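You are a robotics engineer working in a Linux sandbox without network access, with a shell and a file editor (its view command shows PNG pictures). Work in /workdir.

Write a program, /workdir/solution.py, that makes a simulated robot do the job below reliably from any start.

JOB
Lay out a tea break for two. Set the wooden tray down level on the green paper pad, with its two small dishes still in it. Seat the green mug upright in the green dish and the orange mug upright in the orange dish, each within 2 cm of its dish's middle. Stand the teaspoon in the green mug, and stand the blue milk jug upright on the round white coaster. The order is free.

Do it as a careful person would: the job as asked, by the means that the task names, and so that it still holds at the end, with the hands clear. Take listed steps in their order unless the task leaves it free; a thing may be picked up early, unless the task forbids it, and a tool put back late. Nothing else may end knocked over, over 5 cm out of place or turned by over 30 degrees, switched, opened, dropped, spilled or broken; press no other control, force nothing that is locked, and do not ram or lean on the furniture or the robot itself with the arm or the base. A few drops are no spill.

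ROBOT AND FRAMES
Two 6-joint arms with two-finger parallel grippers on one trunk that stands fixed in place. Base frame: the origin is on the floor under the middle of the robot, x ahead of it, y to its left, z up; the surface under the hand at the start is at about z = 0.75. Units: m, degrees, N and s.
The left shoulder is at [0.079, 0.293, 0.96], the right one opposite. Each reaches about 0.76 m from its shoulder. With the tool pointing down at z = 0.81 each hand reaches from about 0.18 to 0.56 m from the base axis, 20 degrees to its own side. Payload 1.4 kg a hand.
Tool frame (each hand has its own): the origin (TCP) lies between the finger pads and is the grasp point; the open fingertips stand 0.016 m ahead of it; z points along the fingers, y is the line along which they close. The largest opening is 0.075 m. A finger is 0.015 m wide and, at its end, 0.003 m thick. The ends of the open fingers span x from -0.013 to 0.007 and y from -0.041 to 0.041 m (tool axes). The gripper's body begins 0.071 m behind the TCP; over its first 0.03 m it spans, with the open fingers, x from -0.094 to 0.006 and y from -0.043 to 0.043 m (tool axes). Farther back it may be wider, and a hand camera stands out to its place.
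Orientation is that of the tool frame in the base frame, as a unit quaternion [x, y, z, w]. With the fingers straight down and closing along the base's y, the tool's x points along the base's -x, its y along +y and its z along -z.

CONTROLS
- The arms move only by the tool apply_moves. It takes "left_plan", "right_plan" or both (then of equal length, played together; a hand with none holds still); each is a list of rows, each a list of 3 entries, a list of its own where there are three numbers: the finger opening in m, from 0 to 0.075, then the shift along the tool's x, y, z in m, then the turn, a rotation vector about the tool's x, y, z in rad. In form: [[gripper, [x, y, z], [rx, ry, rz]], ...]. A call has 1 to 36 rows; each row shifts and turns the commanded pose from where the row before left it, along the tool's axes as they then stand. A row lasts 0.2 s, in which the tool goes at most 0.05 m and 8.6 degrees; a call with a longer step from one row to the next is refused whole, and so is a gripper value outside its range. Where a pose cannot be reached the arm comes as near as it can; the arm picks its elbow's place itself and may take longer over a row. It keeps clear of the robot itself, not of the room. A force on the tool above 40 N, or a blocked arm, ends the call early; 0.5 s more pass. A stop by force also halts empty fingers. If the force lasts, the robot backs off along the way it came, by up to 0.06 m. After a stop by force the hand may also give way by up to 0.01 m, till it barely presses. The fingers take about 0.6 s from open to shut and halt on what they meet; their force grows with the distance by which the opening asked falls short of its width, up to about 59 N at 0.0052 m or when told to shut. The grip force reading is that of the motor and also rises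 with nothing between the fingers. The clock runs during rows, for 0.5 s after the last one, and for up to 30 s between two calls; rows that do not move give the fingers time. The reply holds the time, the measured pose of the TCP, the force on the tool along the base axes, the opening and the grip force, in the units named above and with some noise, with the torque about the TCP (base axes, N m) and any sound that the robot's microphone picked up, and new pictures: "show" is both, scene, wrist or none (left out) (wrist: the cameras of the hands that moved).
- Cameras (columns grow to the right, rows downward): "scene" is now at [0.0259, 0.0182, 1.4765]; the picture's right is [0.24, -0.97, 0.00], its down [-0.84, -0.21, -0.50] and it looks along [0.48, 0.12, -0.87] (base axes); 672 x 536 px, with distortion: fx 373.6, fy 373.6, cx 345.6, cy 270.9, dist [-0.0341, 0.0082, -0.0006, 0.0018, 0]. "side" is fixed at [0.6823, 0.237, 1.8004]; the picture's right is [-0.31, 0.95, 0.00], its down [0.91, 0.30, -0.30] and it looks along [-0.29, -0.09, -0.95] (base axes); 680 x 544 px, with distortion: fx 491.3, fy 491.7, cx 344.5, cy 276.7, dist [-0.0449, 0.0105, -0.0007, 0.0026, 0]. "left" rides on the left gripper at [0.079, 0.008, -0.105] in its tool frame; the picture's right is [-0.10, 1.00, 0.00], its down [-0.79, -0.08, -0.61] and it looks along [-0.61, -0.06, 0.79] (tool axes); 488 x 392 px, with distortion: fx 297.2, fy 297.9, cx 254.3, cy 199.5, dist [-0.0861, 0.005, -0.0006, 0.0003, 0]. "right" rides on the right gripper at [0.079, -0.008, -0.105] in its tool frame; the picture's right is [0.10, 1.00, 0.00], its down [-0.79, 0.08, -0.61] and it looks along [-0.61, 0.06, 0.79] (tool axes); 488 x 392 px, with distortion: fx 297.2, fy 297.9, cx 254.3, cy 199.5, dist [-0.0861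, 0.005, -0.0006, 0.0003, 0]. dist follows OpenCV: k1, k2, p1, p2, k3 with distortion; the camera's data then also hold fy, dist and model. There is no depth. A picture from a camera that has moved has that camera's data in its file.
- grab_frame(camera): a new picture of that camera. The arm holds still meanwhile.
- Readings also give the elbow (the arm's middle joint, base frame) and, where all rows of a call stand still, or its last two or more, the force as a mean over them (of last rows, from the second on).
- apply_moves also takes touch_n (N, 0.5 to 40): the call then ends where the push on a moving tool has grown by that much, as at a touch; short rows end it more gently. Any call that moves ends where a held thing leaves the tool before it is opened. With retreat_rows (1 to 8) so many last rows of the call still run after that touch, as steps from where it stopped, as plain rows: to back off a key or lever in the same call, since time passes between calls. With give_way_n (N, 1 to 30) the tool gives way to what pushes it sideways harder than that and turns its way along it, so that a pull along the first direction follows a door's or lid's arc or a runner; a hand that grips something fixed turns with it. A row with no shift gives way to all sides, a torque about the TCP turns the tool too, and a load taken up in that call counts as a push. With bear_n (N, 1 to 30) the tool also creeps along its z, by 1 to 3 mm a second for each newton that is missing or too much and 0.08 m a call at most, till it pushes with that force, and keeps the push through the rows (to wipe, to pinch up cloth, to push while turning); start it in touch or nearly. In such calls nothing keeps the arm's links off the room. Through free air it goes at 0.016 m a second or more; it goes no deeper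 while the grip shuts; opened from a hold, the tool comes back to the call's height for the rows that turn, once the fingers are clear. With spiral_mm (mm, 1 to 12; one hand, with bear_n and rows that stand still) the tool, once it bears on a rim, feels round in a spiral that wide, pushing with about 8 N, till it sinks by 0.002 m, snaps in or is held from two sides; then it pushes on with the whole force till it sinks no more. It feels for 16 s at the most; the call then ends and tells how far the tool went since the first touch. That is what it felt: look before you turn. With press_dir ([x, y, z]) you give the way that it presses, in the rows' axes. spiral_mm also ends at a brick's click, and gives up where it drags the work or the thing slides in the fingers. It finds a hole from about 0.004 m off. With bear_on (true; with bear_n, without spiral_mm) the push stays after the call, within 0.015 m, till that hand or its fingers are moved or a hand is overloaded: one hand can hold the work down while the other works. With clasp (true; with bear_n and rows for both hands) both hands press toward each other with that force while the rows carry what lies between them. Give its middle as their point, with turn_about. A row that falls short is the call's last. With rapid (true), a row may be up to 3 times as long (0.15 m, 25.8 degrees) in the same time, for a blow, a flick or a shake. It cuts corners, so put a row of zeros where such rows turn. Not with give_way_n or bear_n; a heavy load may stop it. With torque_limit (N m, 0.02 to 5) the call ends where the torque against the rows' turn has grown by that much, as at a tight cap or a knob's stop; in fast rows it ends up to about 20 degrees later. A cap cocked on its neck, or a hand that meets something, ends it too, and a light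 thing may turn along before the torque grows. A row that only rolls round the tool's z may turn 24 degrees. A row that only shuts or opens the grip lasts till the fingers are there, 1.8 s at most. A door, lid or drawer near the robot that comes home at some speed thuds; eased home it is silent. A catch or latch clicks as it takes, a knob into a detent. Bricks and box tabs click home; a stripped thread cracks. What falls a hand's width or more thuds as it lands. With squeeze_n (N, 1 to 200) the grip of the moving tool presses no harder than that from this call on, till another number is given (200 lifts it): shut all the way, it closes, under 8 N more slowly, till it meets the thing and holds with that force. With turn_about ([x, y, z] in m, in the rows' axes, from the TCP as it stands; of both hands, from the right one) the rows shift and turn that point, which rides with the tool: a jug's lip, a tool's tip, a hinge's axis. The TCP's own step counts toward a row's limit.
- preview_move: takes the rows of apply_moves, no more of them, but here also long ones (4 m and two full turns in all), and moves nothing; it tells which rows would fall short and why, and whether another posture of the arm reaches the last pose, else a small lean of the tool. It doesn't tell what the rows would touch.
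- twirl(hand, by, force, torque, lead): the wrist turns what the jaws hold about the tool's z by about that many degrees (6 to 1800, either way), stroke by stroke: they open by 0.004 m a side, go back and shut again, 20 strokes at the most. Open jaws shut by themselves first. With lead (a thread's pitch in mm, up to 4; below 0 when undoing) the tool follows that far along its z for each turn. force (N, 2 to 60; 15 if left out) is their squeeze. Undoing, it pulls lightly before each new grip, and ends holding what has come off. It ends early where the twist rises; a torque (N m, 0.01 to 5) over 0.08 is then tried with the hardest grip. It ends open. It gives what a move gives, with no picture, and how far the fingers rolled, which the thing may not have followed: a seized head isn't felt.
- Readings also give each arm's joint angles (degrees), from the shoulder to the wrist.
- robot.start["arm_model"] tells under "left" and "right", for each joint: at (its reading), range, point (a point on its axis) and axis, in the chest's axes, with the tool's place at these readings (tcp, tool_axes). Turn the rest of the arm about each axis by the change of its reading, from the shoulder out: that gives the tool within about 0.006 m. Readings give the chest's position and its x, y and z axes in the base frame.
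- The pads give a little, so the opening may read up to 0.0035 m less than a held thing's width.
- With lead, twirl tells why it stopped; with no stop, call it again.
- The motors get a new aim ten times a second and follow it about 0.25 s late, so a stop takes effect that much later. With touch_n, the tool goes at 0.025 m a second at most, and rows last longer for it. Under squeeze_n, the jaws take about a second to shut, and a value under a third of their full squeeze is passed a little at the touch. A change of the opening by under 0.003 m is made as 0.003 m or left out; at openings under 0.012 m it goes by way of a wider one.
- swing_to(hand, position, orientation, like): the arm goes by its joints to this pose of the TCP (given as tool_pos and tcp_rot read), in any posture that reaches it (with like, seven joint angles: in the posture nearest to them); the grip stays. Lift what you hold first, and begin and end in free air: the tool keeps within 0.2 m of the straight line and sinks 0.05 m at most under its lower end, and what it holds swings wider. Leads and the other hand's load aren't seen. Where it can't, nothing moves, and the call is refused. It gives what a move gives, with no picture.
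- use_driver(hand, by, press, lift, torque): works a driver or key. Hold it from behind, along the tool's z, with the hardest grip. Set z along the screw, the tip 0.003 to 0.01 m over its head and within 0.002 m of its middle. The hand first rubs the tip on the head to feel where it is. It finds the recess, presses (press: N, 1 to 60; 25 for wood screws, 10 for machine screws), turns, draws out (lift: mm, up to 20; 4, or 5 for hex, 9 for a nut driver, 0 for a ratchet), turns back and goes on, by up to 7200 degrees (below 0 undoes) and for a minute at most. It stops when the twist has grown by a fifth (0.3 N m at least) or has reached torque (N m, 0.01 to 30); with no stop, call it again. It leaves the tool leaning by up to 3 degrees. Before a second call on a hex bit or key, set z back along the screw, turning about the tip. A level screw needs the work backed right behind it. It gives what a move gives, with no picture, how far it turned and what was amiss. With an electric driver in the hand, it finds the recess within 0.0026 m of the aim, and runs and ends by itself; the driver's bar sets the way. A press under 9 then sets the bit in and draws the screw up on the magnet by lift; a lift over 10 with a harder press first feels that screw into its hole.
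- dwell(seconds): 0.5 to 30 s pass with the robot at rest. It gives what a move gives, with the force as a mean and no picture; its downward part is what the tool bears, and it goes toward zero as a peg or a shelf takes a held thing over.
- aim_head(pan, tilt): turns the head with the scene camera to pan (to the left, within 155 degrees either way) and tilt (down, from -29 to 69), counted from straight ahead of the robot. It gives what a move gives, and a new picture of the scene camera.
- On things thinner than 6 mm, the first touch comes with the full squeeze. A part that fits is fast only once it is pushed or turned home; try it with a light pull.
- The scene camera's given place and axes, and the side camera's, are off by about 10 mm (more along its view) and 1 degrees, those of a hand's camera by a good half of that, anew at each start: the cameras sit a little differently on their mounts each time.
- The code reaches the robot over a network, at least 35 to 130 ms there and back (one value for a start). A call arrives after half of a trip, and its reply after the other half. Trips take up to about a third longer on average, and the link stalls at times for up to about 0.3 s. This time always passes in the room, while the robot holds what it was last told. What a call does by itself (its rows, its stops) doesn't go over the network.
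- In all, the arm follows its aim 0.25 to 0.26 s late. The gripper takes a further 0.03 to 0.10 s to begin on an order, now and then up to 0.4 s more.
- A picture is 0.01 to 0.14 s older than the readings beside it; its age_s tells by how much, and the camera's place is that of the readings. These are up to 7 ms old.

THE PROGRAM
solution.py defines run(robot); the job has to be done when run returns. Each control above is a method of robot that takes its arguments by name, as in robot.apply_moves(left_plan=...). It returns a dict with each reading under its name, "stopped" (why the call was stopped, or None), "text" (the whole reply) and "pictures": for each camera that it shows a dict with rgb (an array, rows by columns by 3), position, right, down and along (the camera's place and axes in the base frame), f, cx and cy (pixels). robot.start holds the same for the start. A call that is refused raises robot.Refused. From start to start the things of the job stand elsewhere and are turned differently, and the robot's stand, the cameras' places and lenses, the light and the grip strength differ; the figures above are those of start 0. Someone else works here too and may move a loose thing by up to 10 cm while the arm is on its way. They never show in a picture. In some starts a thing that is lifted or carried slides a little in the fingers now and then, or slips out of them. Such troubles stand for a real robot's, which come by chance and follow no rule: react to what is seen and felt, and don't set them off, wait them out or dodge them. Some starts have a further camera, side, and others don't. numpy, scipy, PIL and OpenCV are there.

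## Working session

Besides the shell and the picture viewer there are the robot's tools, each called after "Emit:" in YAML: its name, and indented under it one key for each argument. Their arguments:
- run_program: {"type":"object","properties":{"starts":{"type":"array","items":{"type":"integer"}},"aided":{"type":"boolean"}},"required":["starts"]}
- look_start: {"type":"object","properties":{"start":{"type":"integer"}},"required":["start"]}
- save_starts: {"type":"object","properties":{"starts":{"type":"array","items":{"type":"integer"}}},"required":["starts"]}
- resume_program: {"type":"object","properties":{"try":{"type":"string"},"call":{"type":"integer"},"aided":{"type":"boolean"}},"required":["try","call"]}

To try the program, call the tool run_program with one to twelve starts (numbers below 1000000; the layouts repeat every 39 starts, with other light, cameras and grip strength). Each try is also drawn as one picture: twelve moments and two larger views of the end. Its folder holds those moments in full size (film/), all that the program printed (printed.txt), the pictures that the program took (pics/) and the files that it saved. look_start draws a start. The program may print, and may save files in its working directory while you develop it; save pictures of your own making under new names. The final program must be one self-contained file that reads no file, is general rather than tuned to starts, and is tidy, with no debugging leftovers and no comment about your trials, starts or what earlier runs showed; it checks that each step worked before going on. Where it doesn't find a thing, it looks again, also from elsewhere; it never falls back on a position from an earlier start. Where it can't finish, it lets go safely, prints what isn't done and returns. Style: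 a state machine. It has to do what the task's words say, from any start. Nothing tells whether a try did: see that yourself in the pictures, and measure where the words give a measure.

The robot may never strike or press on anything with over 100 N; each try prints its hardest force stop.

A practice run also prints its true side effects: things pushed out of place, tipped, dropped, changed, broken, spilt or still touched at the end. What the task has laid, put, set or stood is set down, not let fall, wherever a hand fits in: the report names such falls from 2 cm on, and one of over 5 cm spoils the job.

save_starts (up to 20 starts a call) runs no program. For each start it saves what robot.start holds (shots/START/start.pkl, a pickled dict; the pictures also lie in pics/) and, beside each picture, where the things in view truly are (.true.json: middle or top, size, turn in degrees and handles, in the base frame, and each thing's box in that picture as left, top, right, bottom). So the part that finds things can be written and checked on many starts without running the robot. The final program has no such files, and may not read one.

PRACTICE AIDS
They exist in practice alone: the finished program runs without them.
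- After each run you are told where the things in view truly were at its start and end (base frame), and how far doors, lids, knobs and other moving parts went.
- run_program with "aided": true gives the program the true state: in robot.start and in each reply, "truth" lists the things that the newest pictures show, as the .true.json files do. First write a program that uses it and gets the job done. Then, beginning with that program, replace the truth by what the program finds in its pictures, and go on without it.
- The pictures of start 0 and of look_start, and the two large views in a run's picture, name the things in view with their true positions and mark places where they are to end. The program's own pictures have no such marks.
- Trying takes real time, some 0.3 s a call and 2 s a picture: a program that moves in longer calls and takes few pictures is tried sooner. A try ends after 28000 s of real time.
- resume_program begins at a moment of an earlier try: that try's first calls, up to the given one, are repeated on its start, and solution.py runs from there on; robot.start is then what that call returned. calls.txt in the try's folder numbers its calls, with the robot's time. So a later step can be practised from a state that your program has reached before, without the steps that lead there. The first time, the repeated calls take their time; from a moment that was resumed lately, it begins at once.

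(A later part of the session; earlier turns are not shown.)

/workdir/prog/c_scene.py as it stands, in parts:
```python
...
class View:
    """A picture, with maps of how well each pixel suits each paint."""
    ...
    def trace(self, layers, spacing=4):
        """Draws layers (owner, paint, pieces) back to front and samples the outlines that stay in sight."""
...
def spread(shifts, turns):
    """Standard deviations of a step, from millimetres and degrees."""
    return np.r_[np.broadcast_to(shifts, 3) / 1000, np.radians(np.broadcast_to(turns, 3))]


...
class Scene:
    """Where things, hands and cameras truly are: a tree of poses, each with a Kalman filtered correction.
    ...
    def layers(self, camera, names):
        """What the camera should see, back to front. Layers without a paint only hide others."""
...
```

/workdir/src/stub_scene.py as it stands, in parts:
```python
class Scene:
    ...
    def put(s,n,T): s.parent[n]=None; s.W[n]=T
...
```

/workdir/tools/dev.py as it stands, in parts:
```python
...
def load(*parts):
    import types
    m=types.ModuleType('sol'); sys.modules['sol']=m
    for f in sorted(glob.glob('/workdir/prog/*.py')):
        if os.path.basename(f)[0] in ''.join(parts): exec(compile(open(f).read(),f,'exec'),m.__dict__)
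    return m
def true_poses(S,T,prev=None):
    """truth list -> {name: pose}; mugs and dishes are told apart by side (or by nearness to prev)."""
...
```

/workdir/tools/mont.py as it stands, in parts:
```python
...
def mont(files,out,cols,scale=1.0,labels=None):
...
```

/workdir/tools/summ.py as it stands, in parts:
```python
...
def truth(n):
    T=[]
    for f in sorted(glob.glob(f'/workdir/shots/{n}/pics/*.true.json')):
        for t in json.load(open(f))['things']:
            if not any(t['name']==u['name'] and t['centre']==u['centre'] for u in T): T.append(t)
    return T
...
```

```bash
cd /workdir && cat prog/d_planner.py
```

```text
# ---------------------------------------------------------------- planning

ROBOT_PLATE = (shift(-0.1, 0, TABLE), [(0, 0.26, 0.45, 0, 0, 0.145)])
PARKED = {side: joints_for(side, shift(0.25, 0.52 * sign, 1.02) @ pointing(45 * sign, 10))
          for side, sign in zip(SIDES, (1, -1))}


@dataclass
class Grip:
    """How a kind of thing is taken."""
    opening: float   # of the fingers on the way in and out
    holding: tuple   # the openings that mean it is held
    lift: float      # how far it is raised at either end of its way


GRIPS = {"tray": Grip(0.036, (0.002, 0.016), 0.025), "green mug": Grip(0.04, (0.001, 0.016), 0.04),
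         "orange mug": Grip(0.04, (0.001, 0.016), 0.04), "jug": Grip(OPEN, (0.045, 0.07), 0.025),
         "spoon": Grip(0.034, (0.0008, 0.032), 0.04)}


@dataclass
class Plan:
    name: str
    side: str
    grasp: np.ndarray   # the tool in the thing's frame as the fingers shut
    hold: np.ndarray    # the same once the thing has settled between them
    goal: np.ndarray    # where the thing is to end
    final: bool         # if not, the goal is a spot from which it is easier to take
    cost: float


def cost_of(plan):
    return plan.cost if plan else np.inf


def tray_grasps():
    """Pinches of a long wall at its middle. A leaning pinch reaches farther, but only serves to draw the tray nearer."""
    wall, along, heading, tilt, lean = grid((0, 180), (-0.012, 0, 0.012), (-90, 90), np.arange(-10, 56, 5), np.arange(0, 26, 2))
    tips = turn("z", wall) @ shift(-0.082, along, TRAY_FLOOR + 0.007)
    hold = pointing(heading, tilt) @ shift(z=-0.016)
    cost = 0.2 * lean + 0.6 * (lean > 0) + 40 * abs(along) + (tilt / 45) ** 2
    return tips @ turn("y", -lean) @ hold, tips @ hold, cost


def mug_grasps():
    """Pinches of the rim, away from the handle."""
    around, heading, tilt = grid(np.arange(45, 316, 15), (-90, 90), np.arange(-10, 51, 10))
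    grasp = turn("z", around) @ shift(MUG_RADIUS - 0.002, 0, MUG_HEIGHT - 0.007) @ pointing(heading, tilt) @ shift(0.004)
    return grasp, grasp, (tilt / 30) ** 2 + 0.4 * (abs(wrap(around)) < 60)


def jug_grasps():
    """Grasps across the neck, between spout and handle."""
    off, end, tilt = grid(np.arange(-50, 51, 10), (0, 180), np.arange(20, 81, 5))
    grasp = shift(z=0.085 + 0.008 * ramp(tilt, 60, 80)) @ pointing(end + off, tilt) @ shift(0.003, 0, 0.002)
    cost = 1.2 * (off / 50) ** 4 + ((tilt - 55) / 35) ** 2
    return grasp, grasp, cost


def spoon_grasps():
    """Fingertip pinches across the stem. Only square ones near its end will do for standing it in the mug."""
    along, heading, skew, tilt, lean = grid((-0.048, -0.038, -0.015, 0.012), (0, 180), (-40, -20, 0, 20, 40),
                                            np.arange(-40, 51, 10), (-30, -20, -10, 0, 10, 20, 30))
    tips = transform(pointing(0, tilt, lean), [(x, y, 0) for x in (0.0054, -0.008) for y in (-0.006, 0.006)])
    seat = shift(along, 0, 0.001 - tips[..., 2].min(1))
    hold = pointing(heading, tilt, lean) @ shift(z=-0.016)
    cost = (skew / 30) ** 2 + (lean / 18) ** 2 + 0.6 * (tilt / 45) ** 2 + 0.2 * (along == -0.038)
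    return seat @ turn("z", skew) @ hold, seat @ hold, cost


GRASPS = {"tray": tray_grasps(), "green mug": mug_grasps(), "orange mug": mug_grasps(), "jug": jug_grasps(),
          "spoon": spoon_grasps()}


def nearest_solid(points, radii, obstacles):
    """The least distance from each set of balls to the obstacles."""
    least = np.full(points.shape[:-2], 1.0)
    for pose, solids in obstacles:
        x, y, z = np.moveaxis((points - pose[:3, 3]) @ pose[:3, :3], -1, 0)
        for middle, half_x, half_y, rounding, bottom, top in solids:
            dx, dy = abs(x - middle) - half_x, abs(y) - half_y
            flat = np.hypot(np.maximum(dx, 0), np.maximum(dy, 0)) + np.minimum(np.maximum(dx, dy), 0) - rounding
            tall = np.maximum(z - top, bottom - z)
            gap = np.hypot(np.maximum(flat, 0), np.maximum(tall, 0)) + np.minimum(np.maximum(flat, tall), 0)
            least = np.minimum(least, (gap - radii).min(-1))
    return least


def placed_balls(*sets):
    points = np.concatenate([transform(pose, balls[:, :3]) for pose, balls in sets], -2)
    return points, np.concatenate([balls[:, 3] for _, balls in sets])


def standoff(side, tool, back=0.075, up=0.03):
    """The reachable pose nearest to one behind and above a grasp."""
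    return tool_pose(side, within_limits(joints_for(side, shift(z=up) @ tool @ shift(z=-back))))


def line(side, start, end, by_joints=False):
    """Joint angles along a straight way of the tool, or of the joints."""
    first, last = (within_limits(joints_for(side, pose)) for pose in (start, end))
    count = 2 + int(max(distance(start, end) / 0.015, abs(last - first).max() / 4))
    if by_joints:
        return np.linspace(first, last, count)
    step = step_between(start, end)
    return within_limits(joints_for(side, np.array([start @ nudge(step * t) for t in np.linspace(0, 1, count)])))


class Planner:
    def __init__(self, scene, ignored=()):
        self.scene, self.ignored = scene, ignored

    def obstacles(self, *without):
        without = without + self.ignored
        names = [name for name in self.scene.known() if name not in without and self.scene.parent[name] not in without]
        return [(self.scene.pose(name), SHAPES[name].solids) for name in names] + [ROBOT_PLATE]

    def clearance(self, side, joints, gap, target=None, carried=False):
        """The room round the arm and its fingers; the fingers may touch the target, and nothing minds it if it is carried."""
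        links = link_poses(side, joints)
        points, radii = placed_balls((links[-1], PALM_BALLS), *[(links[i], balls) for i, balls in LINK_BALLS.items()])
        room = np.minimum(nearest_solid(points, radii, self.obstacles(target) if carried else self.obstacles()),
                          (points[..., 2] - radii).min(-1) - TABLE)
        beside = self.obstacles(target, "pad", "coaster") if target else self.obstacles()
        return np.minimum(room, nearest_solid(*placed_balls((links[-1], finger_balls(gap))), beside))

    def thing_clearance(self, name, poses, *without):
        return nearest_solid(*placed_balls((poses, SKINS[name])), self.obstacles(name, *without))

    def station_cost(self, side, name, tools, carried):
        """How awkward it is to take or leave a thing with these tool poses; infinite if it cannot be done."""
        grip, flat = GRIPS[name], tools.reshape(-1, 4, 4)
        joints = joints_for(side, flat)
        room = np.minimum(joint_room(joints), joint_room(joints_for(side, shift(z=grip.lift) @ flat)) + 3)
        cost = np.full(len(flat), np.inf)
        usable = np.flatnonzero(room > 0)
        for part in np.array_split(usable, 1 + len(usable) // 2000):
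            behind = joints_for(side, standoff(side, flat[part], 0.05, 0.01))
            clear = np.minimum(self.clearance(side, joints[part], grip.opening, name, carried),
                               self.clearance(side, behind, grip.opening, name, carried))
            cost[part] = np.where(clear > 0.002, 2 * np.exp(-room[part] / 10) + 4 * np.exp(-clear / 0.01), np.inf)
        return cost.reshape(tools.shape[:-2])

    def goals(self, name):
        """The poses in which a thing may end, and what each costs."""
        pose = self.scene.pose
        if name == "tray":
            quarter, skew, along = grid((0, 90, 180, 270), (-20, -10, 0, 10, 20), (-0.03, -0.015, 0, 0.015, 0.03))
            goals = levelled(pose("pad"), TABLE + PAD_HEIGHT) @ shift(0, along) @ turn("z", quarter + skew)
            swing = wrap(yaw_of(goals) - yaw_of(pose("tray")))
            cost = (swing / 50) ** 2 + (skew / 12) ** 2 + (along / 0.03) ** 2 + 0.5 * (skew != 0)
            return goals, cost + self.crowding(name, goals, "pad")
        if name in DISHES:
            dish = pose(DISHES[name])
            goals = levelled(dish, dish[2, 3] + DISH_SEAT) @ turn("z", np.arange(0, 360, 10))
            other = next(pose(dish) for mug, dish in DISHES.items() if mug != name)
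            handle_gap = distance(goals @ shift(0.07, 0, -DISH_SEAT), other) - MUG_RADIUS
            return goals, 4 * np.exp(-(handle_gap - 0.01) / 0.015) + self.crowding(name, goals, "tray", "pad", *DISHES)
        if name == "jug":
            off, towards, yaw = grid((0, 0.006, 0.012, 0.018), (150, 180, 210), np.arange(0, 360, 6))
            coaster = pose("coaster")
            goals = shift(*coaster[:2, 3], TABLE + COASTER_HEIGHT) @ turn("z", towards) @ shift(off) @ turn("z", yaw)
            return goals, (off / 0.01) ** 2 + self.crowding(name, goals, "coaster")
        towards, lean, roll = grid(np.arange(0, 360, 30), (0, 10, 20, 28), np.arange(0, 360, 15))
        once = (lean > 0) | (towards == 0)
        towards, lean, roll = towards[once], lean[once], roll[once]
        mug = pose("green mug")
        goals = (shift(*mug[:3, 3]) @ turn("z", towards) @ shift(-0.036 * np.tan(np.radians(lean)), 0, MUG_FLOOR)
                 @ turn("y", lean) @ turn("z", roll) @ turn("y", 90) @ shift(-SPOON_TIP, 0, -0.009))
        return goals, (lean / 20) ** 4

    def crowding(self, name, poses, *without):
        clear = self.thing_clearance(name, poses, *without)
        return np.where(clear > 0, 3 * np.exp(-np.maximum(clear, 0) / 0.008), np.inf)

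    def finishing_costs(self, side, name, holds, goals, goal_costs):
        """For each hold, the best of the goals and its cost."""
        usable = np.flatnonzero(np.isfinite(goal_costs))
        if not len(usable) or not len(holds):
            return np.zeros(len(holds), int), np.full(len(holds), np.inf)
        costs = self.station_cost(side, name, goals[usable] @ holds[:, None], True) + goal_costs[usable]
        return usable[costs.argmin(1)], costs.min(1)

    def low_way_cost(self, side, name, hold, goal):
        """How tight the straight way is for a thing that is kept just above the table."""
        start = self.scene.pose(name)
        step = step_between(start, goal)
        poses = shift(z=GRIPS[name].lift) @ np.array([start @ nudge(step * t) for t in np.linspace(0.15, 0.9, 6)])
        clear = min(self.clearance(side, within_limits(joints_for(side, poses @ hold)), 0.01, name, True).min(),
                    self.thing_clearance(name, poses, "pad").min())
        return min(4 * np.exp(-clear / 0.015), 8.0)

    def sound_grasps(self, name):
        """Which grasps will do for the thing's final move."""
        grasps, holds, costs = GRASPS[name]
        if name != "spoon":
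            return np.full(len(grasps), True)
        return (holds[:, 0, 3] < -0.02) & (abs(grasps[:, 0, 1]) < 0.01) & (abs(holds[:, 2, 1]) < 0.2) & (
            transform(holds, [(0, 0, 0.016)])[:, 0, 0] < -0.03)

    def best_plan(self, name, sides, goals, goal_costs, allowed, final):
        grasps, holds, costs = (values[allowed] for values in GRASPS[name])
        best = None
        for side in sides:
            taking = costs + self.station_cost(side, name, self.scene.pose(name) @ grasps, False)
            short = [i for i in np.argsort(taking)[:90] if np.isfinite(taking[i])]
            goal, leaving = self.finishing_costs(side, name, holds[short], goals, goal_costs)
            total = taking[short] + leaving
            if name == "tray":
                total += [self.low_way_cost(side, name, holds[i], goals[j]) for i, j in zip(short, goal)]
            if short and total.min() < cost_of(best):
                i = total.argmin()
                best = Plan(name, side, grasps[short[i]], holds[short[i]], goals[goal[i]], final, total[i])
        return best

    def free_spots(self, name):
        """Poses on the bare table near a thing, and the cost of getting there."""
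        x, y, yaw = grid(np.arange(0.32, 0.63, 0.06), np.arange(-0.56, 0.57, 0.07), np.arange(0, 360, 30))
        spots = shift(x, y, TABLE) @ turn("z", yaw)
        spots = spots[distance(spots, self.scene.pose(name)) < 0.4]
        spots = spots[self.thing_clearance(name, spots) > 0.03]
        return spots, 3 * distance(spots, self.scene.pose(name))

    def handy_spots(self, name):
        """Free spots, with the cost of finishing the thing's move from each."""
        spots, away = self.free_spots(name)
        grasps, holds, costs = (values[self.sound_grasps(name)] for values in GRASPS[name])
        onward = np.full(len(spots), np.inf)
        for side in SIDES:
            total = costs + self.finishing_costs(side, name, holds, *self.goals(name))[1]
            short = [i for i in np.argsort(total)[:12] if np.isfinite(total[i])]
            if short and len(spots):
                taking = self.station_cost(side, name, spots[:, None] @ grasps[short], True)
                onward = np.minimum(onward, (taking + total[short]).min(1))
        onward += away
        best = np.argsort(onward)[:150]
        return spots[best], onward[best]

    def plan(self, name, sides=SIDES):
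        """The best way to move a thing to its goal, by way of a free spot if the direct way is poor."""
        direct = self.best_plan(name, sides, *self.goals(name), self.sound_grasps(name), True)
        if name == "tray":
            return self.make_room(direct) or direct
        if cost_of(direct) < 4.5:
            return direct
        staged = self.best_plan(name, sides, *self.handy_spots(name), slice(None), False)
        return staged if cost_of(staged) + 1.5 < cost_of(direct) else direct

    def make_room(self, direct):
        """A plan that sets a thing aside if it stands in the tray's way."""
        for names in [(name,) for name in GRIPS if name != "tray"] + [tuple(DISHES)]:
            if cost_of(direct) < 3.5 or not set(names) <= set(self.scene.known()):
                continue
            without = Planner(self.scene, names)
            if cost_of(without.best_plan("tray", SIDES, *without.goals("tray"), slice(None), True)) + 3 < cost_of(direct):
                spots, costs = self.free_spots(names[0])
                lane = np.minimum(*(distance(spots, self.scene.pose(end)) for end in ("tray", "pad")))
                plan = self.best_plan(names[0], SIDES, spots, np.where(lane > 0.3, costs, np.inf), slice(None), False)
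                if plan:
                    return plan
        return None

    def route(self, side, start, end, gap, carried=None):
        """Joint angles from one tool pose to another, as low as is clear."""
        best = (-np.inf, None)
        for rise in (0, 0.02, 0.04, 0.07, 0.1, 0.14, 0.2):
            top = max(start[2, 3], end[2, 3]) + rise
            corners = [shift(z=top - pose[2, 3]) @ pose for pose in (start, end)]
            for corners in ([corners] if rise else [[start, end], corners]):
                for by_joints in (False, True):
                    way = np.vstack([line(side, start, corners[0]), line(side, *corners, by_joints), line(side, corners[1], end)])
                    if abs(np.diff(way, axis=0)).max() > 12:
                        continue
                    tools = tool_pose(side, way)
                    clear = self.clearance(side, way, gap, carried, bool(carried))
                    if carried:
                        poses = tools @ self.scene.in_hand(carried)
                        floor = transform(poses, SKINS[carried][:, :3])[..., 2].min(1) - TABLE
                        clear = np.minimum(clear, np.minimum(floor, self.thing_clearance(carried, poses)))
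                    from_ends = np.minimum(distance(tools, start), distance(tools, end))
                    wanted = np.minimum(min(clear[0], clear[-1]) - 0.003 + 0.3 * from_ends, 0.015 if carried else 0.035)
                    margin = (clear - wanted).min()
                    if margin >= 0:
                        return way
                    best = max(best, (margin, way), key=lambda entry: entry[0])
        return best[1]
```

```bash
cd /workdir && cat prog/e_arm.py prog/f_job.py src/devlog.py tools/dev.py tools/testfind.py tools/testplan.py tools/summ.py tools/track.py
```

```text
# ---------------------------------------------------------------- moving an arm

STIFFNESS = np.array([80.0, 80.0, 90.0, 15.0, 16.0, 18.0])   # N m per radian
FAST, STEADY, SLOW, GENTLE = (0.04, 7.0), (0.022, 5.0), (0.011, 2.5), (0.005, 1.5)   # shift and turn per row


class Stopped(Exception):
    """A move was cut short by a push on the hand, or by the loss of what it held."""


class Arm:
    """Moves one arm through true poses, allowing for its reading errors, its sag and its friction."""

    def __init__(self, robot, scene, side):
        self.robot, self.scene, self.side = robot, scene, side
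        self.aim = scene.reading(side)
        self.opening = OPEN
        self.load = None          # weight and its centre in the tool frame
        self.trim = np.zeros(6)   # joint angles added to make up for what the arm fell short by
        self.reply = None

    @property
    def pose(self):
        return self.scene.pose(self.side)

    @property
    def gap(self):
        return self.scene.gap[self.side]

    def read_joints(self, poses):
        """The joint readings at which the tool truly has these poses."""
        return joints_for(self.side, poses @ np.linalg.inv(self.pose) @ self.scene.reading(self.side))

    def sag(self, joints):
        if self.load is None:
            return np.zeros(6)
        weight, centre = self.load
        force = -weight * tool_pose(self.side, joints)[2, :3]
        return np.degrees(jacobian(self.side, joints).T @ np.r_[force, np.cross(centre, force)] / STIFFNESS)

    def send(self, aims, **options):
        rows = []
        for aim in aims:
            step = step_between(self.aim, aim)
            rows.append([self.opening, step[:3].tolist(), step[3:].tolist()])
            self.aim = aim
        for first in range(0, len(rows), 36):
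            self.reply = self.robot.apply_moves(**{self.side + "_plan": rows[first:first + 36]}, **options)
            self.scene.read(self.reply)
            if self.reply["stopped"]:
                self.aim, self.trim = self.scene.reading(self.side), np.zeros(6)
                raise Stopped(self.reply["stopped"])

    def follow(self, way, pace):
        """Goes along joint angles that stand for true poses, easing in and out."""
        joints = within_limits(self.read_joints(tool_pose(self.side, way)))
        joints = joints - [self.sag(row) for row in joints] + self.trim
        present = joints_for(self.side, self.aim)
        fade = np.linspace(1, 0, len(joints))[:, None] ** 2
        joints = np.clip(joints + fade * (present - joints[0]), JOINT_MIN - (1, 1, 3, 0.5, 0.5, 0.5), JOINT_MAX + 0.5)
        poses = tool_pose(self.side, joints)
        steps = abs(np.array([step_between(a, b) for a, b in zip(poses, poses[1:])]))
        rows = np.r_[0, np.cumsum(np.max([np.linalg.norm(steps[:, :3], axis=1) / pace[0],
                                          np.degrees(np.linalg.norm(steps[:, 3:], axis=1)) / pace[1],
                                          abs(np.diff(joints, axis=0)).max(1) / 9], axis=0) + 1e-6)]
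        count = int(rows[-1]) + (3 if rows[-1] > 2 else 1)
        speed = np.minimum(np.minimum(np.arange(1, count + 1), np.arange(count, 0, -1)) / 3, 1)
        times = np.cumsum(speed) / speed.sum() * rows[-1]
        self.send(tool_pose(self.side, np.transpose([np.interp(times, rows, angle) for angle in joints.T])))

    def go(self, target, pace=SLOW):
        self.follow(line(self.side, self.pose, target), pace)

    def make_up_for(self, target):
        """Adds what the arm now falls short of a pose by to its coming moves."""
        short = within_limits(self.read_joints(target)) - joints_for(self.side, self.scene.reading(self.side))
        self.trim = np.clip(self.trim + short, -8, 8)

    def settle(self, target, tolerance=0.002, tries=3):
        for _ in range(tries):
            if distance(self.pose, target) < tolerance:
                break
            self.make_up_for(target)
            self.go(target)

    def relax(self):
        """Stops pulling or pushing: the command comes to where the tool is."""
        self.load, self.trim = None, np.zeros(6)
        self.go(self.pose)

    def set_fingers(self, opening, squeeze=200, rows=3):
        self.opening = opening
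        self.send([self.aim] * rows, squeeze_n=squeeze)


# ---------------------------------------------------------------- the job

class TeaBreak:
    def __init__(self, robot):
        self.robot = robot
        self.scene = Scene(robot.start)
        self.planner = Planner(self.scene)
        self.arms = {side: Arm(robot, self.scene, side) for side in SIDES}
        self.todo = ["tray", "green mug", "orange mug", "jug", "spoon"]
        self.plan = None

    @property
    def arm(self):
        return self.arms[self.plan.side]

    def look(self, camera):
        return self.scene.observe(self.robot.grab_frame(camera=camera), camera)

    def travel(self, arm, target, pace=FAST, carried=None):
        arm.trim = np.zeros(6)
        arm.follow(self.planner.route(arm.side, arm.pose, target, arm.opening, carried), pace)

    def park(self, arm):
        parked = tool_pose(arm.side, PARKED[arm.side])
        arm.opening = OPEN if arm.pose[2, 3] > 0.95 else arm.opening
        if distance(arm.pose, parked) > 0.04:
            self.travel(arm, parked)

    def begin(self):
        for arm in self.arms.values():
            self.park(arm)
        self.scene.read(self.robot.aim_head(pan=self.robot.start["head pan, tilt"][0], tilt=55))
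        return self.survey

    def survey(self):
        for arm in self.arms.values():
            self.park(arm)
        self.look("scene")
        self.rounds = getattr(self, "rounds", 0) + 1
        while self.todo and self.rounds < 12:
            self.plan = self.planner.plan(self.todo[0])
            if self.plan:
                return self.approach
            print("no plan", self.todo.pop(0))

    def recover(self):
        arm = self.arm
        arm.load = None
        note("lost", arm)
        self.scene.put(self.plan.name, self.scene.pose(self.plan.name))
        self.look(arm.side)
        arm.set_fingers(GRIPS[self.plan.name].opening)
        arm.go(standoff(arm.side, arm.pose, 0.03, 0.07))
        self.look("scene")
        return self.survey

    def approach(self):
        plan, arm = self.plan, self.arm
        arm.opening = GRIPS[plan.name].opening
        self.travel(arm, standoff(arm.side, self.scene.pose(plan.name) @ plan.grasp))
        self.look(arm.side)
        return self.grasp

    def grasp(self):
        plan, arm = self.plan, self.arm
        target = self.scene.pose(plan.name) @ plan.grasp
        near = standoff(arm.side, target, 0.03, 0.005)
        arm.go(near)
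        arm.make_up_for(near)
        self.look(arm.side)
        arm.go(target)
        arm.settle(target)
        self.look(arm.side)
        if plan.name == "tray" and not np.allclose(plan.grasp, plan.hold):
            return self.draw_nearer
        return self.shut

    def draw_nearer(self):
        plan, arm = self.plan, self.arm
        arm.set_fingers(0, squeeze=8, rows=6)
        note("pinched", arm)
        start = self.scene.pose("tray")
        step = step_between(start, plan.goal)[:3] * (1, 1, 0)
        for drawn in np.arange(0.03, 0.13, 0.01):
            end = start @ shift(*step * drawn / np.linalg.norm(step))
            if joint_room(joints_for(arm.side, shift(z=0.02) @ end @ plan.hold)) > 14:
                break
        arm.load, arm.trim = (SHAPES["tray"].weight / 2, np.zeros(3)), np.zeros(6)
        raised = shift(z=0.018) @ arm.pose
        arm.go(raised, GENTLE)
        arm.settle(raised, 0.005)
        note("raised", arm)
        arm.go(shift(z=0.018) @ end @ plan.hold, GENTLE)
        note("drawn", arm)
        self.scene.put("tray", end)
        self.look(arm.side)
        return self.shut

    def shut(self):
        plan, arm = self.plan, self.arm
        arm.set_fingers(0, squeeze=20, rows=6)
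        arm.set_fingers(0, squeeze=200 if plan.name == "tray" else 35, rows=2)
        note("shut", arm)
        self.scene.attach(plan.name, arm.side, np.linalg.inv(plan.hold))
        return self.lift

    def lift(self):
        plan, arm = self.plan, self.arm
        centre = transform(self.scene.in_hand(plan.name), [(0, 0, 0.04 * (plan.name not in ("tray", "spoon")))])[0]
        arm.load, arm.trim = (SHAPES[plan.name].weight, centre), np.zeros(6)
        raised = levelled(self.scene.pose(plan.name), TABLE + GRIPS[plan.name].lift) @ plan.hold
        arm.go(raised)
        arm.settle(raised, 0.006)
        note("lifted", arm)
        self.look(arm.side)
        return self.carry

    def carry(self):
        plan, arm = self.plan, self.arm
        rise = 0.105 if plan.name == "spoon" and plan.final else GRIPS[plan.name].lift
        above = shift(z=rise) @ plan.goal @ np.linalg.inv(self.scene.in_hand(plan.name))
        arm.follow(self.planner.route(arm.side, arm.pose, above, arm.gap, plan.name), STEADY if plan.name != "tray" else SLOW)
        note("carried", arm)
        arm.settle(above, 0.004, 1)
        self.look(arm.side)
        return self.set_down

    def set_down(self):
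        plan, arm = self.plan, self.arm
        target = plan.goal @ np.linalg.inv(self.scene.in_hand(plan.name))
        near = shift(z=0.012) @ target
        arm.go(near)
        arm.settle(near, 0.002, 2)
        note("near", arm)
        self.look(arm.side)
        arm.make_up_for(near)
        arm.go(shift(z=-0.008) @ target, GENTLE)
        note("down", arm)
        arm.relax()
        self.look(arm.side)
        arm.set_fingers(GRIPS[plan.name].opening if plan.name == "jug" else arm.gap + 0.02)
        note("opened", arm)
        self.scene.put(plan.name, plan.goal)
        arm.go(standoff(arm.side, arm.pose, 0.07, 0.02))
        note("away", arm)
        self.look(arm.side)
        if plan.final:
            self.todo.remove(plan.name)
        return self.survey


def run(robot):
    job = TeaBreak(robot)
    state = job.begin
    while state:
        try:
            state = state()
        except Stopped:
            state = job.recover

# ---- development harness
import pickle,traceback
LOG=[]; JOB=[]
class Spy:
    def __init__(s,r): s._r=r; s.start=r.start; s.Refused=r.Refused; LOG.append(dict(call='start',reply=r.start))
    def __getattr__(s,name):
        def f(**k):
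            r=getattr(s._r,name)(**k); e=dict(call=name,args=k,reply=r)
            if JOB: e['arms']={h:(a.aim,a.trim.copy(),a.load) for h,a in JOB[0].arms.items()}
            LOG.append(e)
            if r.get('stopped'): print('   STOPPED',len(LOG)-1,r['stopped'])
            for key in r:
                if 'out of reach' in key: print('   ',len(LOG)-1,key,r[key])
            return r
        return f
def note(tag,arm):
    job=JOB[0]; plan=job.plan; r=arm.reply
    key={'green mug':'mug','orange mug':'mug'}.get(plan.name,plan.name)
    c=sorted([t for t in r.get('truth',[]) if key in t['name']],key=lambda t:np.linalg.norm(t['centre']-arm.pose[:3,3]))[:1]
    LOG.append(dict(call='note',tag=tag,name=plan.name,side=arm.side))
    print('%3d %-6s %-8s t%.0f'%(len(LOG)-1,plan.name[:6],tag,r['t']),np.round(arm.pose[:3,3]*1000).astype(int),'aim-',np.round((arm.aim-arm.scene.reading(arm.side))[:3,3]*1000).astype(int),'gap%.1f'%(arm.gap*1000),*['%s y%d t%d z%.3f'%(t['centre'][:2],t['yaw'],t['tilt'],t['foot_top_z'][0]) for t in c])
_init=TeaBreak.__init__
def init(s,r): _init(s,r); JOB.append(s)
TeaBreak.__init__=init
_run=run
def run(robot):
    try: _run(Spy(robot))
    except Exception: traceback.print_exc(file=__import__('sys').stdout)
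    finally: pickle.dump(LOG,open('log.pkl','wb'))
import sys,pickle,json,glob,os,time
sys.path[:0]=['/workdir/tools']
import numpy as np,cv2
from mont import mont
from summ import truth
np.set_printoptions(precision=4,suppress=True,linewidth=200)
def load(*parts):
    import types
    m=types.ModuleType('sol'); sys.modules['sol']=m
    for f in sorted(glob.glob('/workdir/prog/*.py')):
        if os.path.basename(f)[0] in ''.join(parts): exec(compile(open(f).read(),f,'exec'),m.__dict__)
    return m
def true_poses(S,T,prev=None):
    """truth list -> {name: pose}; mugs and dishes are told apart by side (or by nearness to prev)."""
    out={}; tr=[t for t in T if 'tray' in t['name']]; ty=tr[0]['yaw']+90 if tr else 0
    for keys,nm,off,dy in ((('green mug','orange mug'),'mug',.0187,0),(('green dish','orange dish'),'dish',0,90),(('jug',),'jug',.0185,0),(('pad',),'pad',0,0),(('tray',),'tray',0,90),(('coaster',),'coaster',0,0),(('spoon',),'teaspoon',-.048,0)):
        c=sorted([t for t in T if nm in t['name']],key=lambda t:-(S.turn('z',-ty)[:3,:3]@t['centre'])[1])
        P=[S.shift(*t['centre'][:2],t['foot_top_z'][0])@S.turn('z',t['yaw']+dy)@S.shift(-off) for t in c]
        if prev and len(keys)==2:
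            if len(P)==1: keys=[min(keys,key=lambda k:S.distance(prev[k],P[0]))]
            elif len(P)==2 and sum(S.distance(prev[k],p) for k,p in zip(keys,P))>sum(S.distance(prev[k],p) for k,p in zip(keys,P[::-1])): P=P[::-1]
        out.update(zip(keys,P))
    return out
def draw(S,sc,pic,camera,scale=1,names=None):
    v=S.View(pic); im=cv2.resize(pic['rgb'][...,::-1].copy(),None,fx=scale,fy=scale,interpolation=cv2.INTER_CUBIC)
    L=sc.layers(camera,names or sc.known()); idx,layer,behind,X,n=v.trace(L,3)
    for a,l in zip(v.pixels(X),layer):
        cv2.circle(im,tuple(np.round((a+.5)*scale-.5).astype(int)),0 if scale<1.5 else 1,(0,0,255) if L[l-1][0] in sc.missing else (255,0,255),-1)
    return im
def errs(S,sc,W):
    out={}
    for k in sc.known():
        if k in W:
            T=sc.pose(k); dy=S.wrap(S.yaw_of(T)-S.yaw_of(W[k]))
            if k in('tray','pad'): dy=(dy+90)%180-90
            if 'dish' in k or k=='coaster': dy=0
            out[k]=np.r_[(T-W[k])[:3,3]*1000,dy]
    return out
from dev import *
S=load('abc')
cam=sys.argv[1]; ims=[]; lab=[]; SC={k:[] for k in S.SHAPES}
for n in (map(int,sys.argv[2:]) if sys.argv[2:] else range(39)):
    st=pickle.load(open(f'shots/{n}/start.pkl','rb')); sc=S.Scene(st); W=true_poses(S,truth(n)); t0=time.time()
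    pic=st['pictures'][cam]; shown=sc.observe(pic,cam,S.SHAPES); E=errs(S,sc,W); v=S.View(pic)
    med=np.median([e[:2] for e in E.values()],0); bad=[]
    # camera fitted to the true poses
    ref=S.Scene(st); ref.base[cam+' camera']=v.given_pose
    for k in S.SHAPES: ref.put(k,W[k],S.spread(.1,.1))
    ref.fit(v,cam,list(S.SHAPES))
    for k in S.SHAPES:
        s,sh=v.match(S.SHAPES[k].probes,(np.linalg.inv(ref.pose(cam+' camera'))@W[k])[None],ref.hidden_from(v,cam,k,S.SHAPES))
        if sh[0]>.5: SC[k].append(s[0])
        if k not in shown:
            if sh[0]>.4: bad.append('MISS %s (%.2f,%.2f)'%(k,s[0],sh[0]))
        elif np.hypot(*(E[k][:2]-med))>14 or abs(E[k][3])>12: bad.append('%s %s (%.2f,%.2f)'%(k,np.round(E[k]-[*med,0,0]),s[0],sh[0]))
    if bad: print(n,'%.1fs'%(time.time()-t0),*bad,flush=True); ims.append(draw(S,sc,pic,cam)); lab.append(n)
for k in SC: print(k,np.round(np.percentile(SC[k],[0,10,50]),2) if SC[k] else '',len(SC[k]))
if ims: mont(ims[:9],'out/m1.png',3,1,lab[:9])
from dev import *
S=load('abd')
class Fake:
    def __init__(s,W):
        s.W=W; s.parent={k:None for k in W}; s.parent['green dish']=s.parent['orange dish']='tray'
    def known(s): return list(s.W)
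    def pose(s,n): return s.W[n]
    def move(s,n,T):
        for k in s.W:
            if s.parent[k]==n: s.W[k]=T@np.linalg.inv(s.W[n])@s.W[k]
        s.W[n]=T
def ang(T):
    return 'tilt%3.0f lean%3.0f'%(180-S.tilt_of(T),np.degrees(np.arcsin(T[2,1])))
for n in (map(int,sys.argv[1:]) if sys.argv[1:] else range(39)):
    sc=Fake(true_poses(S,truth(n))); P=S.Planner(sc); out=[]; t0=time.time()
    for name in ('tray','green mug','orange mug','jug','spoon'):
        for k in range(3):
            p=P.plan(name)
            if p is None: out.append(name+' NONE'); break
            a=sc.pose(p.name)@p.grasp; b=p.goal@p.hold
            out.append('%s%s %s %.1f %d/%d>%d'%(p.name[:3],'' if p.final else '*',p.side[0],p.cost,round(180-S.tilt_of(a)),round(np.degrees(np.arcsin(a[2,1]))),round(180-S.tilt_of(b))))
            sc.move(p.name,p.goal)
            if p.final: break
    print(n,' | '.join(out),'%.0fs'%(time.time()-t0),flush=True)
import pickle,json,glob,sys,os
import numpy as np
def truth(n):
    T=[]
    for f in sorted(glob.glob(f'/workdir/shots/{n}/pics/*.true.json')):
        for t in json.load(open(f))['things']:
            if not any(t['name']==u['name'] and t['centre']==u['centre'] for u in T): T.append(t)
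    return T
if __name__=='__main__':
  for n in sorted(int(x) for x in os.listdir('shots')):
    s=pickle.load(open(f'shots/{n}/start.pkl','rb'))
    print('==',n,list(s['pictures']),s['left_tool_pos'],s['right_tool_pos'],s['chest position'],s['head pan, tilt'],s['pictures']['scene']['position'], s['pictures']['scene']['rgb'].shape, s['pictures']['scene']['f'],s['pictures']['left']['f'])
    for t in sorted(truth(n),key=lambda t:t['name']):
        print('   ',t['name'],t['centre'],t['size'],t['yaw'],t['foot_top_z'],t.get('handles',''))
from dev import *
run,key,a,b=sys.argv[1],sys.argv[2],int(sys.argv[3]),int(sys.argv[4])
LOG=pickle.load(open(f'runs/{run}/log.pkl','rb')); ims=[];lab=[]
for i,e in enumerate(LOG):
    if not a<=i<=b or 'reply' not in e: continue
    r=e['reply']; side='left' if 'left_plan' in e.get('args',{}) else 'right'
    c=['%s y%d t%d z%.3f'%(t['centre'][:2],t['yaw'],t['tilt'],t['foot_top_z'][0]) for t in r.get('truth',[]) if key in t['name']]
    print(i,e['call'][:5],r.get('t',''),r.get(side+'_tool_pos',''),r.get(side+'_finger_gap',''),r.get(side+'_gripper_force',''),*c)
    for k,p in r.get('pictures',{}).items(): ims.append(p['rgb'][...,::-1].copy()); lab.append(f'{i} {k}')
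if ims: mont([cv2.resize(i,(488,392)) for i in ims],'out/m1.png',min(4,len(ims)),.8,lab)
```

View /workdir/start0/pics/000_scene.png

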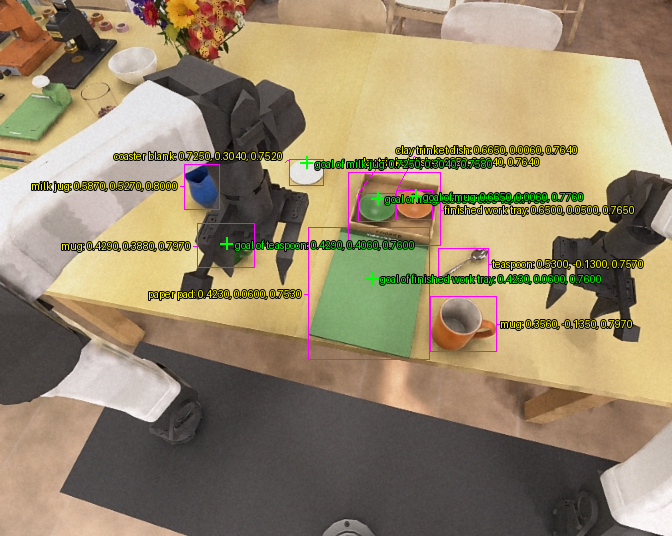

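```bash
cd /workdir && cat tools/mont.py && cat > tools/t.py <<'E'
from dev import *
ims=[];lab=[]
for n in (1,5,9,11,16,21,24,27,30,33,34,37):
    st=pickle.load(open(f'shots/{n}/start.pkl','rb')); ims.append(st['pictures']['scene']['rgb'][...,::-1].copy()); lab.append(n)
mont([cv2.resize(i,(672,536)) for i in ims],'out/m1.png',4,.7,lab)
E
python3 tools/t.py
```

```text
import sys,cv2,numpy as np
def mont(files,out,cols,scale=1.0,labels=None):
    ims=[cv2.imread(f) if isinstance(f,str) else f for f in files]
    ims=[cv2.resize(i,None,fx=scale,fy=scale,interpolation=cv2.INTER_AREA if scale<1 else cv2.INTER_CUBIC) if scale!=1 else i.copy() for i in ims]
    h=max(i.shape[0] for i in ims);w=max(i.shape[1] for i in ims)
    rows=(len(ims)+cols-1)//cols
    M=np.zeros((rows*h,cols*w,3),np.uint8)
    for k,i in enumerate(ims):
        if labels: cv2.putText(i,str(labels[k]),(3,16),0,0.55,(0,0,0),3);cv2.putText(i,str(labels[k]),(3,16),0,0.55,(0,255,255),1)
        M[k//cols*h:k//cols*h+i.shape[0],k%cols*w:k%cols*w+i.shape[1]]=i
    cv2.imwrite(out,M)
if __name__=='__main__':
    mont(sys.argv[4:],sys.argv[1],int(sys.argv[2]),float(sys.argv[3]),[f.replace('/pics','').replace('.png','')[-22:] for f in sys.argv[4:]])
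```

View /workdir/out/m1.png

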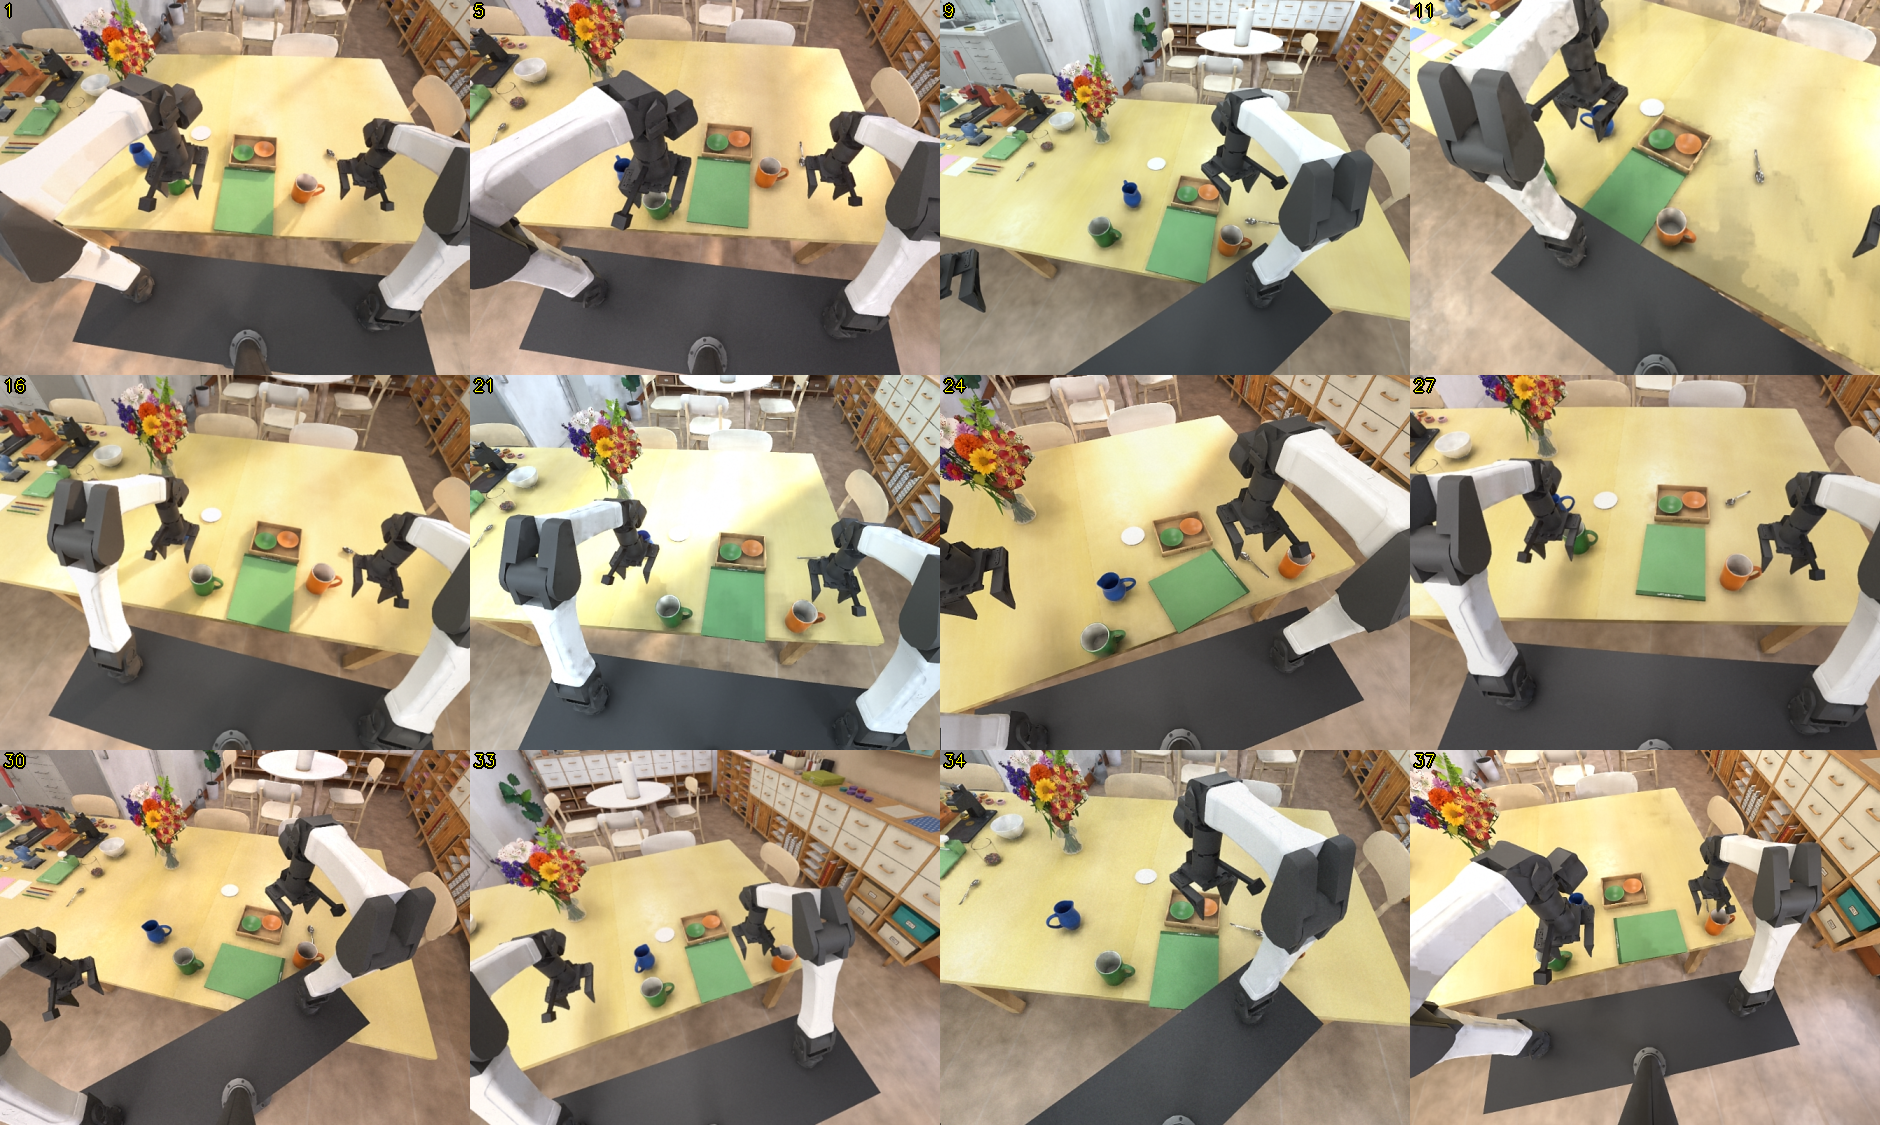

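```bash
cd /workdir && cat > tools/colstat.py <<'E'
from dev import *
S=load('abc')
D={}; TB={}
for n in range(39):
    st=pickle.load(open(f'shots/{n}/start.pkl','rb')); W=true_poses(S,truth(n))
    for cam,pic in st['pictures'].items():
        v=S.View(pic); ref=S.Scene(st)
        if cam not in S.SIDES: ref.base[cam+' camera']=v.given_pose
        for k in S.SHAPES: ref.put(k,W[k],S.spread(.1,.1))
        ref.fit(v,cam,list(S.SHAPES)); L=ref.layers(cam,list(S.SHAPES)); idx=v.trace(L)[0]
        c=v.colour; m=(abs(c[...,0])<.15)&(c[...,1]<.12)&(c[...,1]>-.35)&(c[...,2]>-.6)&(idx==0)
        if m.sum()<5000: continue
        tb=np.median(c[m],0); TB.setdefault(cam,[]).append(np.r_[tb,m.mean()])
        for i,(o,p,_) in enumerate(L,1):
            if not p: continue
            mm=cv2.erode((idx==i).astype(np.uint8),np.ones((3,3) if p=='steel' else (5,5),np.uint8))>0
            if mm.sum()>15: D.setdefault(p,[]).append(np.r_[np.median(c[mm],0),np.median(c[mm],0)-tb,np.percentile(c[mm]-tb,10,0),np.percentile(c[mm]-tb,90,0)])
np.set_printoptions(precision=2)
for k,a in TB.items(): print(k,*np.percentile(a,[0,50,100],0))
for k,a in D.items():
    a=np.array(a); print(k,len(a),'abs sd',a[:,:3].std(0),'rel',np.median(a[:,3:6],0),'sd',a[:,3:6].std(0),'p10',np.percentile(a[:,6:9],15,0),'p90',np.percentile(a[:,9:],85,0))
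E
python3 tools/colstat.py
```

```text
scene [-0.07 -0.06 -0.13  0.14] [0.01 0.01 0.05 0.23] [0.05 0.07 0.24 0.37]
right [-0.06 -0.07 -0.21  0.18] [ 0.   -0.   -0.01  0.44] [0.07 0.09 0.23 0.66]
left [-0.11 -0.11 -0.16  0.14] [-0.   -0.02  0.03  0.49] [0.08 0.05 0.21 0.6 ]
side [-0.07 -0.1  -0.31  0.26] [-0.   -0.01  0.04  0.48] [0.08 0.08 0.24 0.57]
white 105 abs sd [0.02 0.02 0.08] rel [-0.09  0.34  0.18] sd [0.02 0.02 0.07] p10 [-0.11  0.31  0.09] p90 [-0.06  0.38  0.25]
paper 148 abs sd [0.05 0.04 0.14] rel [-0.41 -0.03 -0.15] sd [0.04 0.03 0.1 ] p10 [-0.44 -0.08 -0.49] p90 [-0.34  0.01 -0.06]
wood 151 abs sd [0.04 0.05 0.14] rel [ 0.11 -0.   -0.51] sd [0.03 0.04 0.11] p10 [ 0.06 -0.11 -0.97] p90 [ 0.19  0.07 -0.2 ]
peach 121 abs sd [0.05 0.07 0.13] rel [ 0.34 -0.16 -0.39] sd [0.04 0.06 0.09] p10 [ 0.24 -0.28 -0.57] p90 [ 0.4   0.02 -0.22]
mint 133 abs sd [0.04 0.06 0.12] rel [-0.49 -0.12 -0.32] sd [0.04 0.06 0.08] p10 [-0.56 -0.23 -0.47] p90 [-0.34  0.04 -0.15]
steel 106 abs sd [0.04 0.06 0.18] rel [-0.02  0.22 -0.54] sd [0.03 0.06 0.16] p10 [-0.07  0.04 -0.93] p90 [ 0.07  0.32 -0.01]
orange 107 abs sd [0.08 0.25 0.19] rel [ 0.5  -0.54 -0.73] sd [0.07 0.25 0.15] p10 [ 0.32 -0.98 -1.09] p90 [ 0.58 -0.16 -0.45]
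mouth 211 abs sd [0.06 0.04 0.23] rel [-0.04  0.26 -0.62] sd [0.06 0.04 0.22] p10 [-0.1   0.17 -1.31] p90 [ 0.05  0.31 -0.13]
dark 78 abs sd [0.05 0.05 0.12] rel [-0.05  0.27 -1.21] sd [0.03 0.04 0.07] p10 [-0.1   0.06 -1.4 ] p90 [ 0.03  0.37 -0.96]
blue 106 abs sd [0.15 0.1  0.26] rel [-0.53  0.9  -1.14] sd [0.14 0.09 0.22] p10 [-0.96  0.58 -2.6 ] p90 [-0.15  1.22 -0.81]
green 119 abs sd [0.13 0.1  0.17] rel [-0.44 -0.3  -0.73] sd [0.13 0.09 0.12] p10 [-0.72 -0.46 -1.08] p90 [-0.21 -0.07 -0.43]
```

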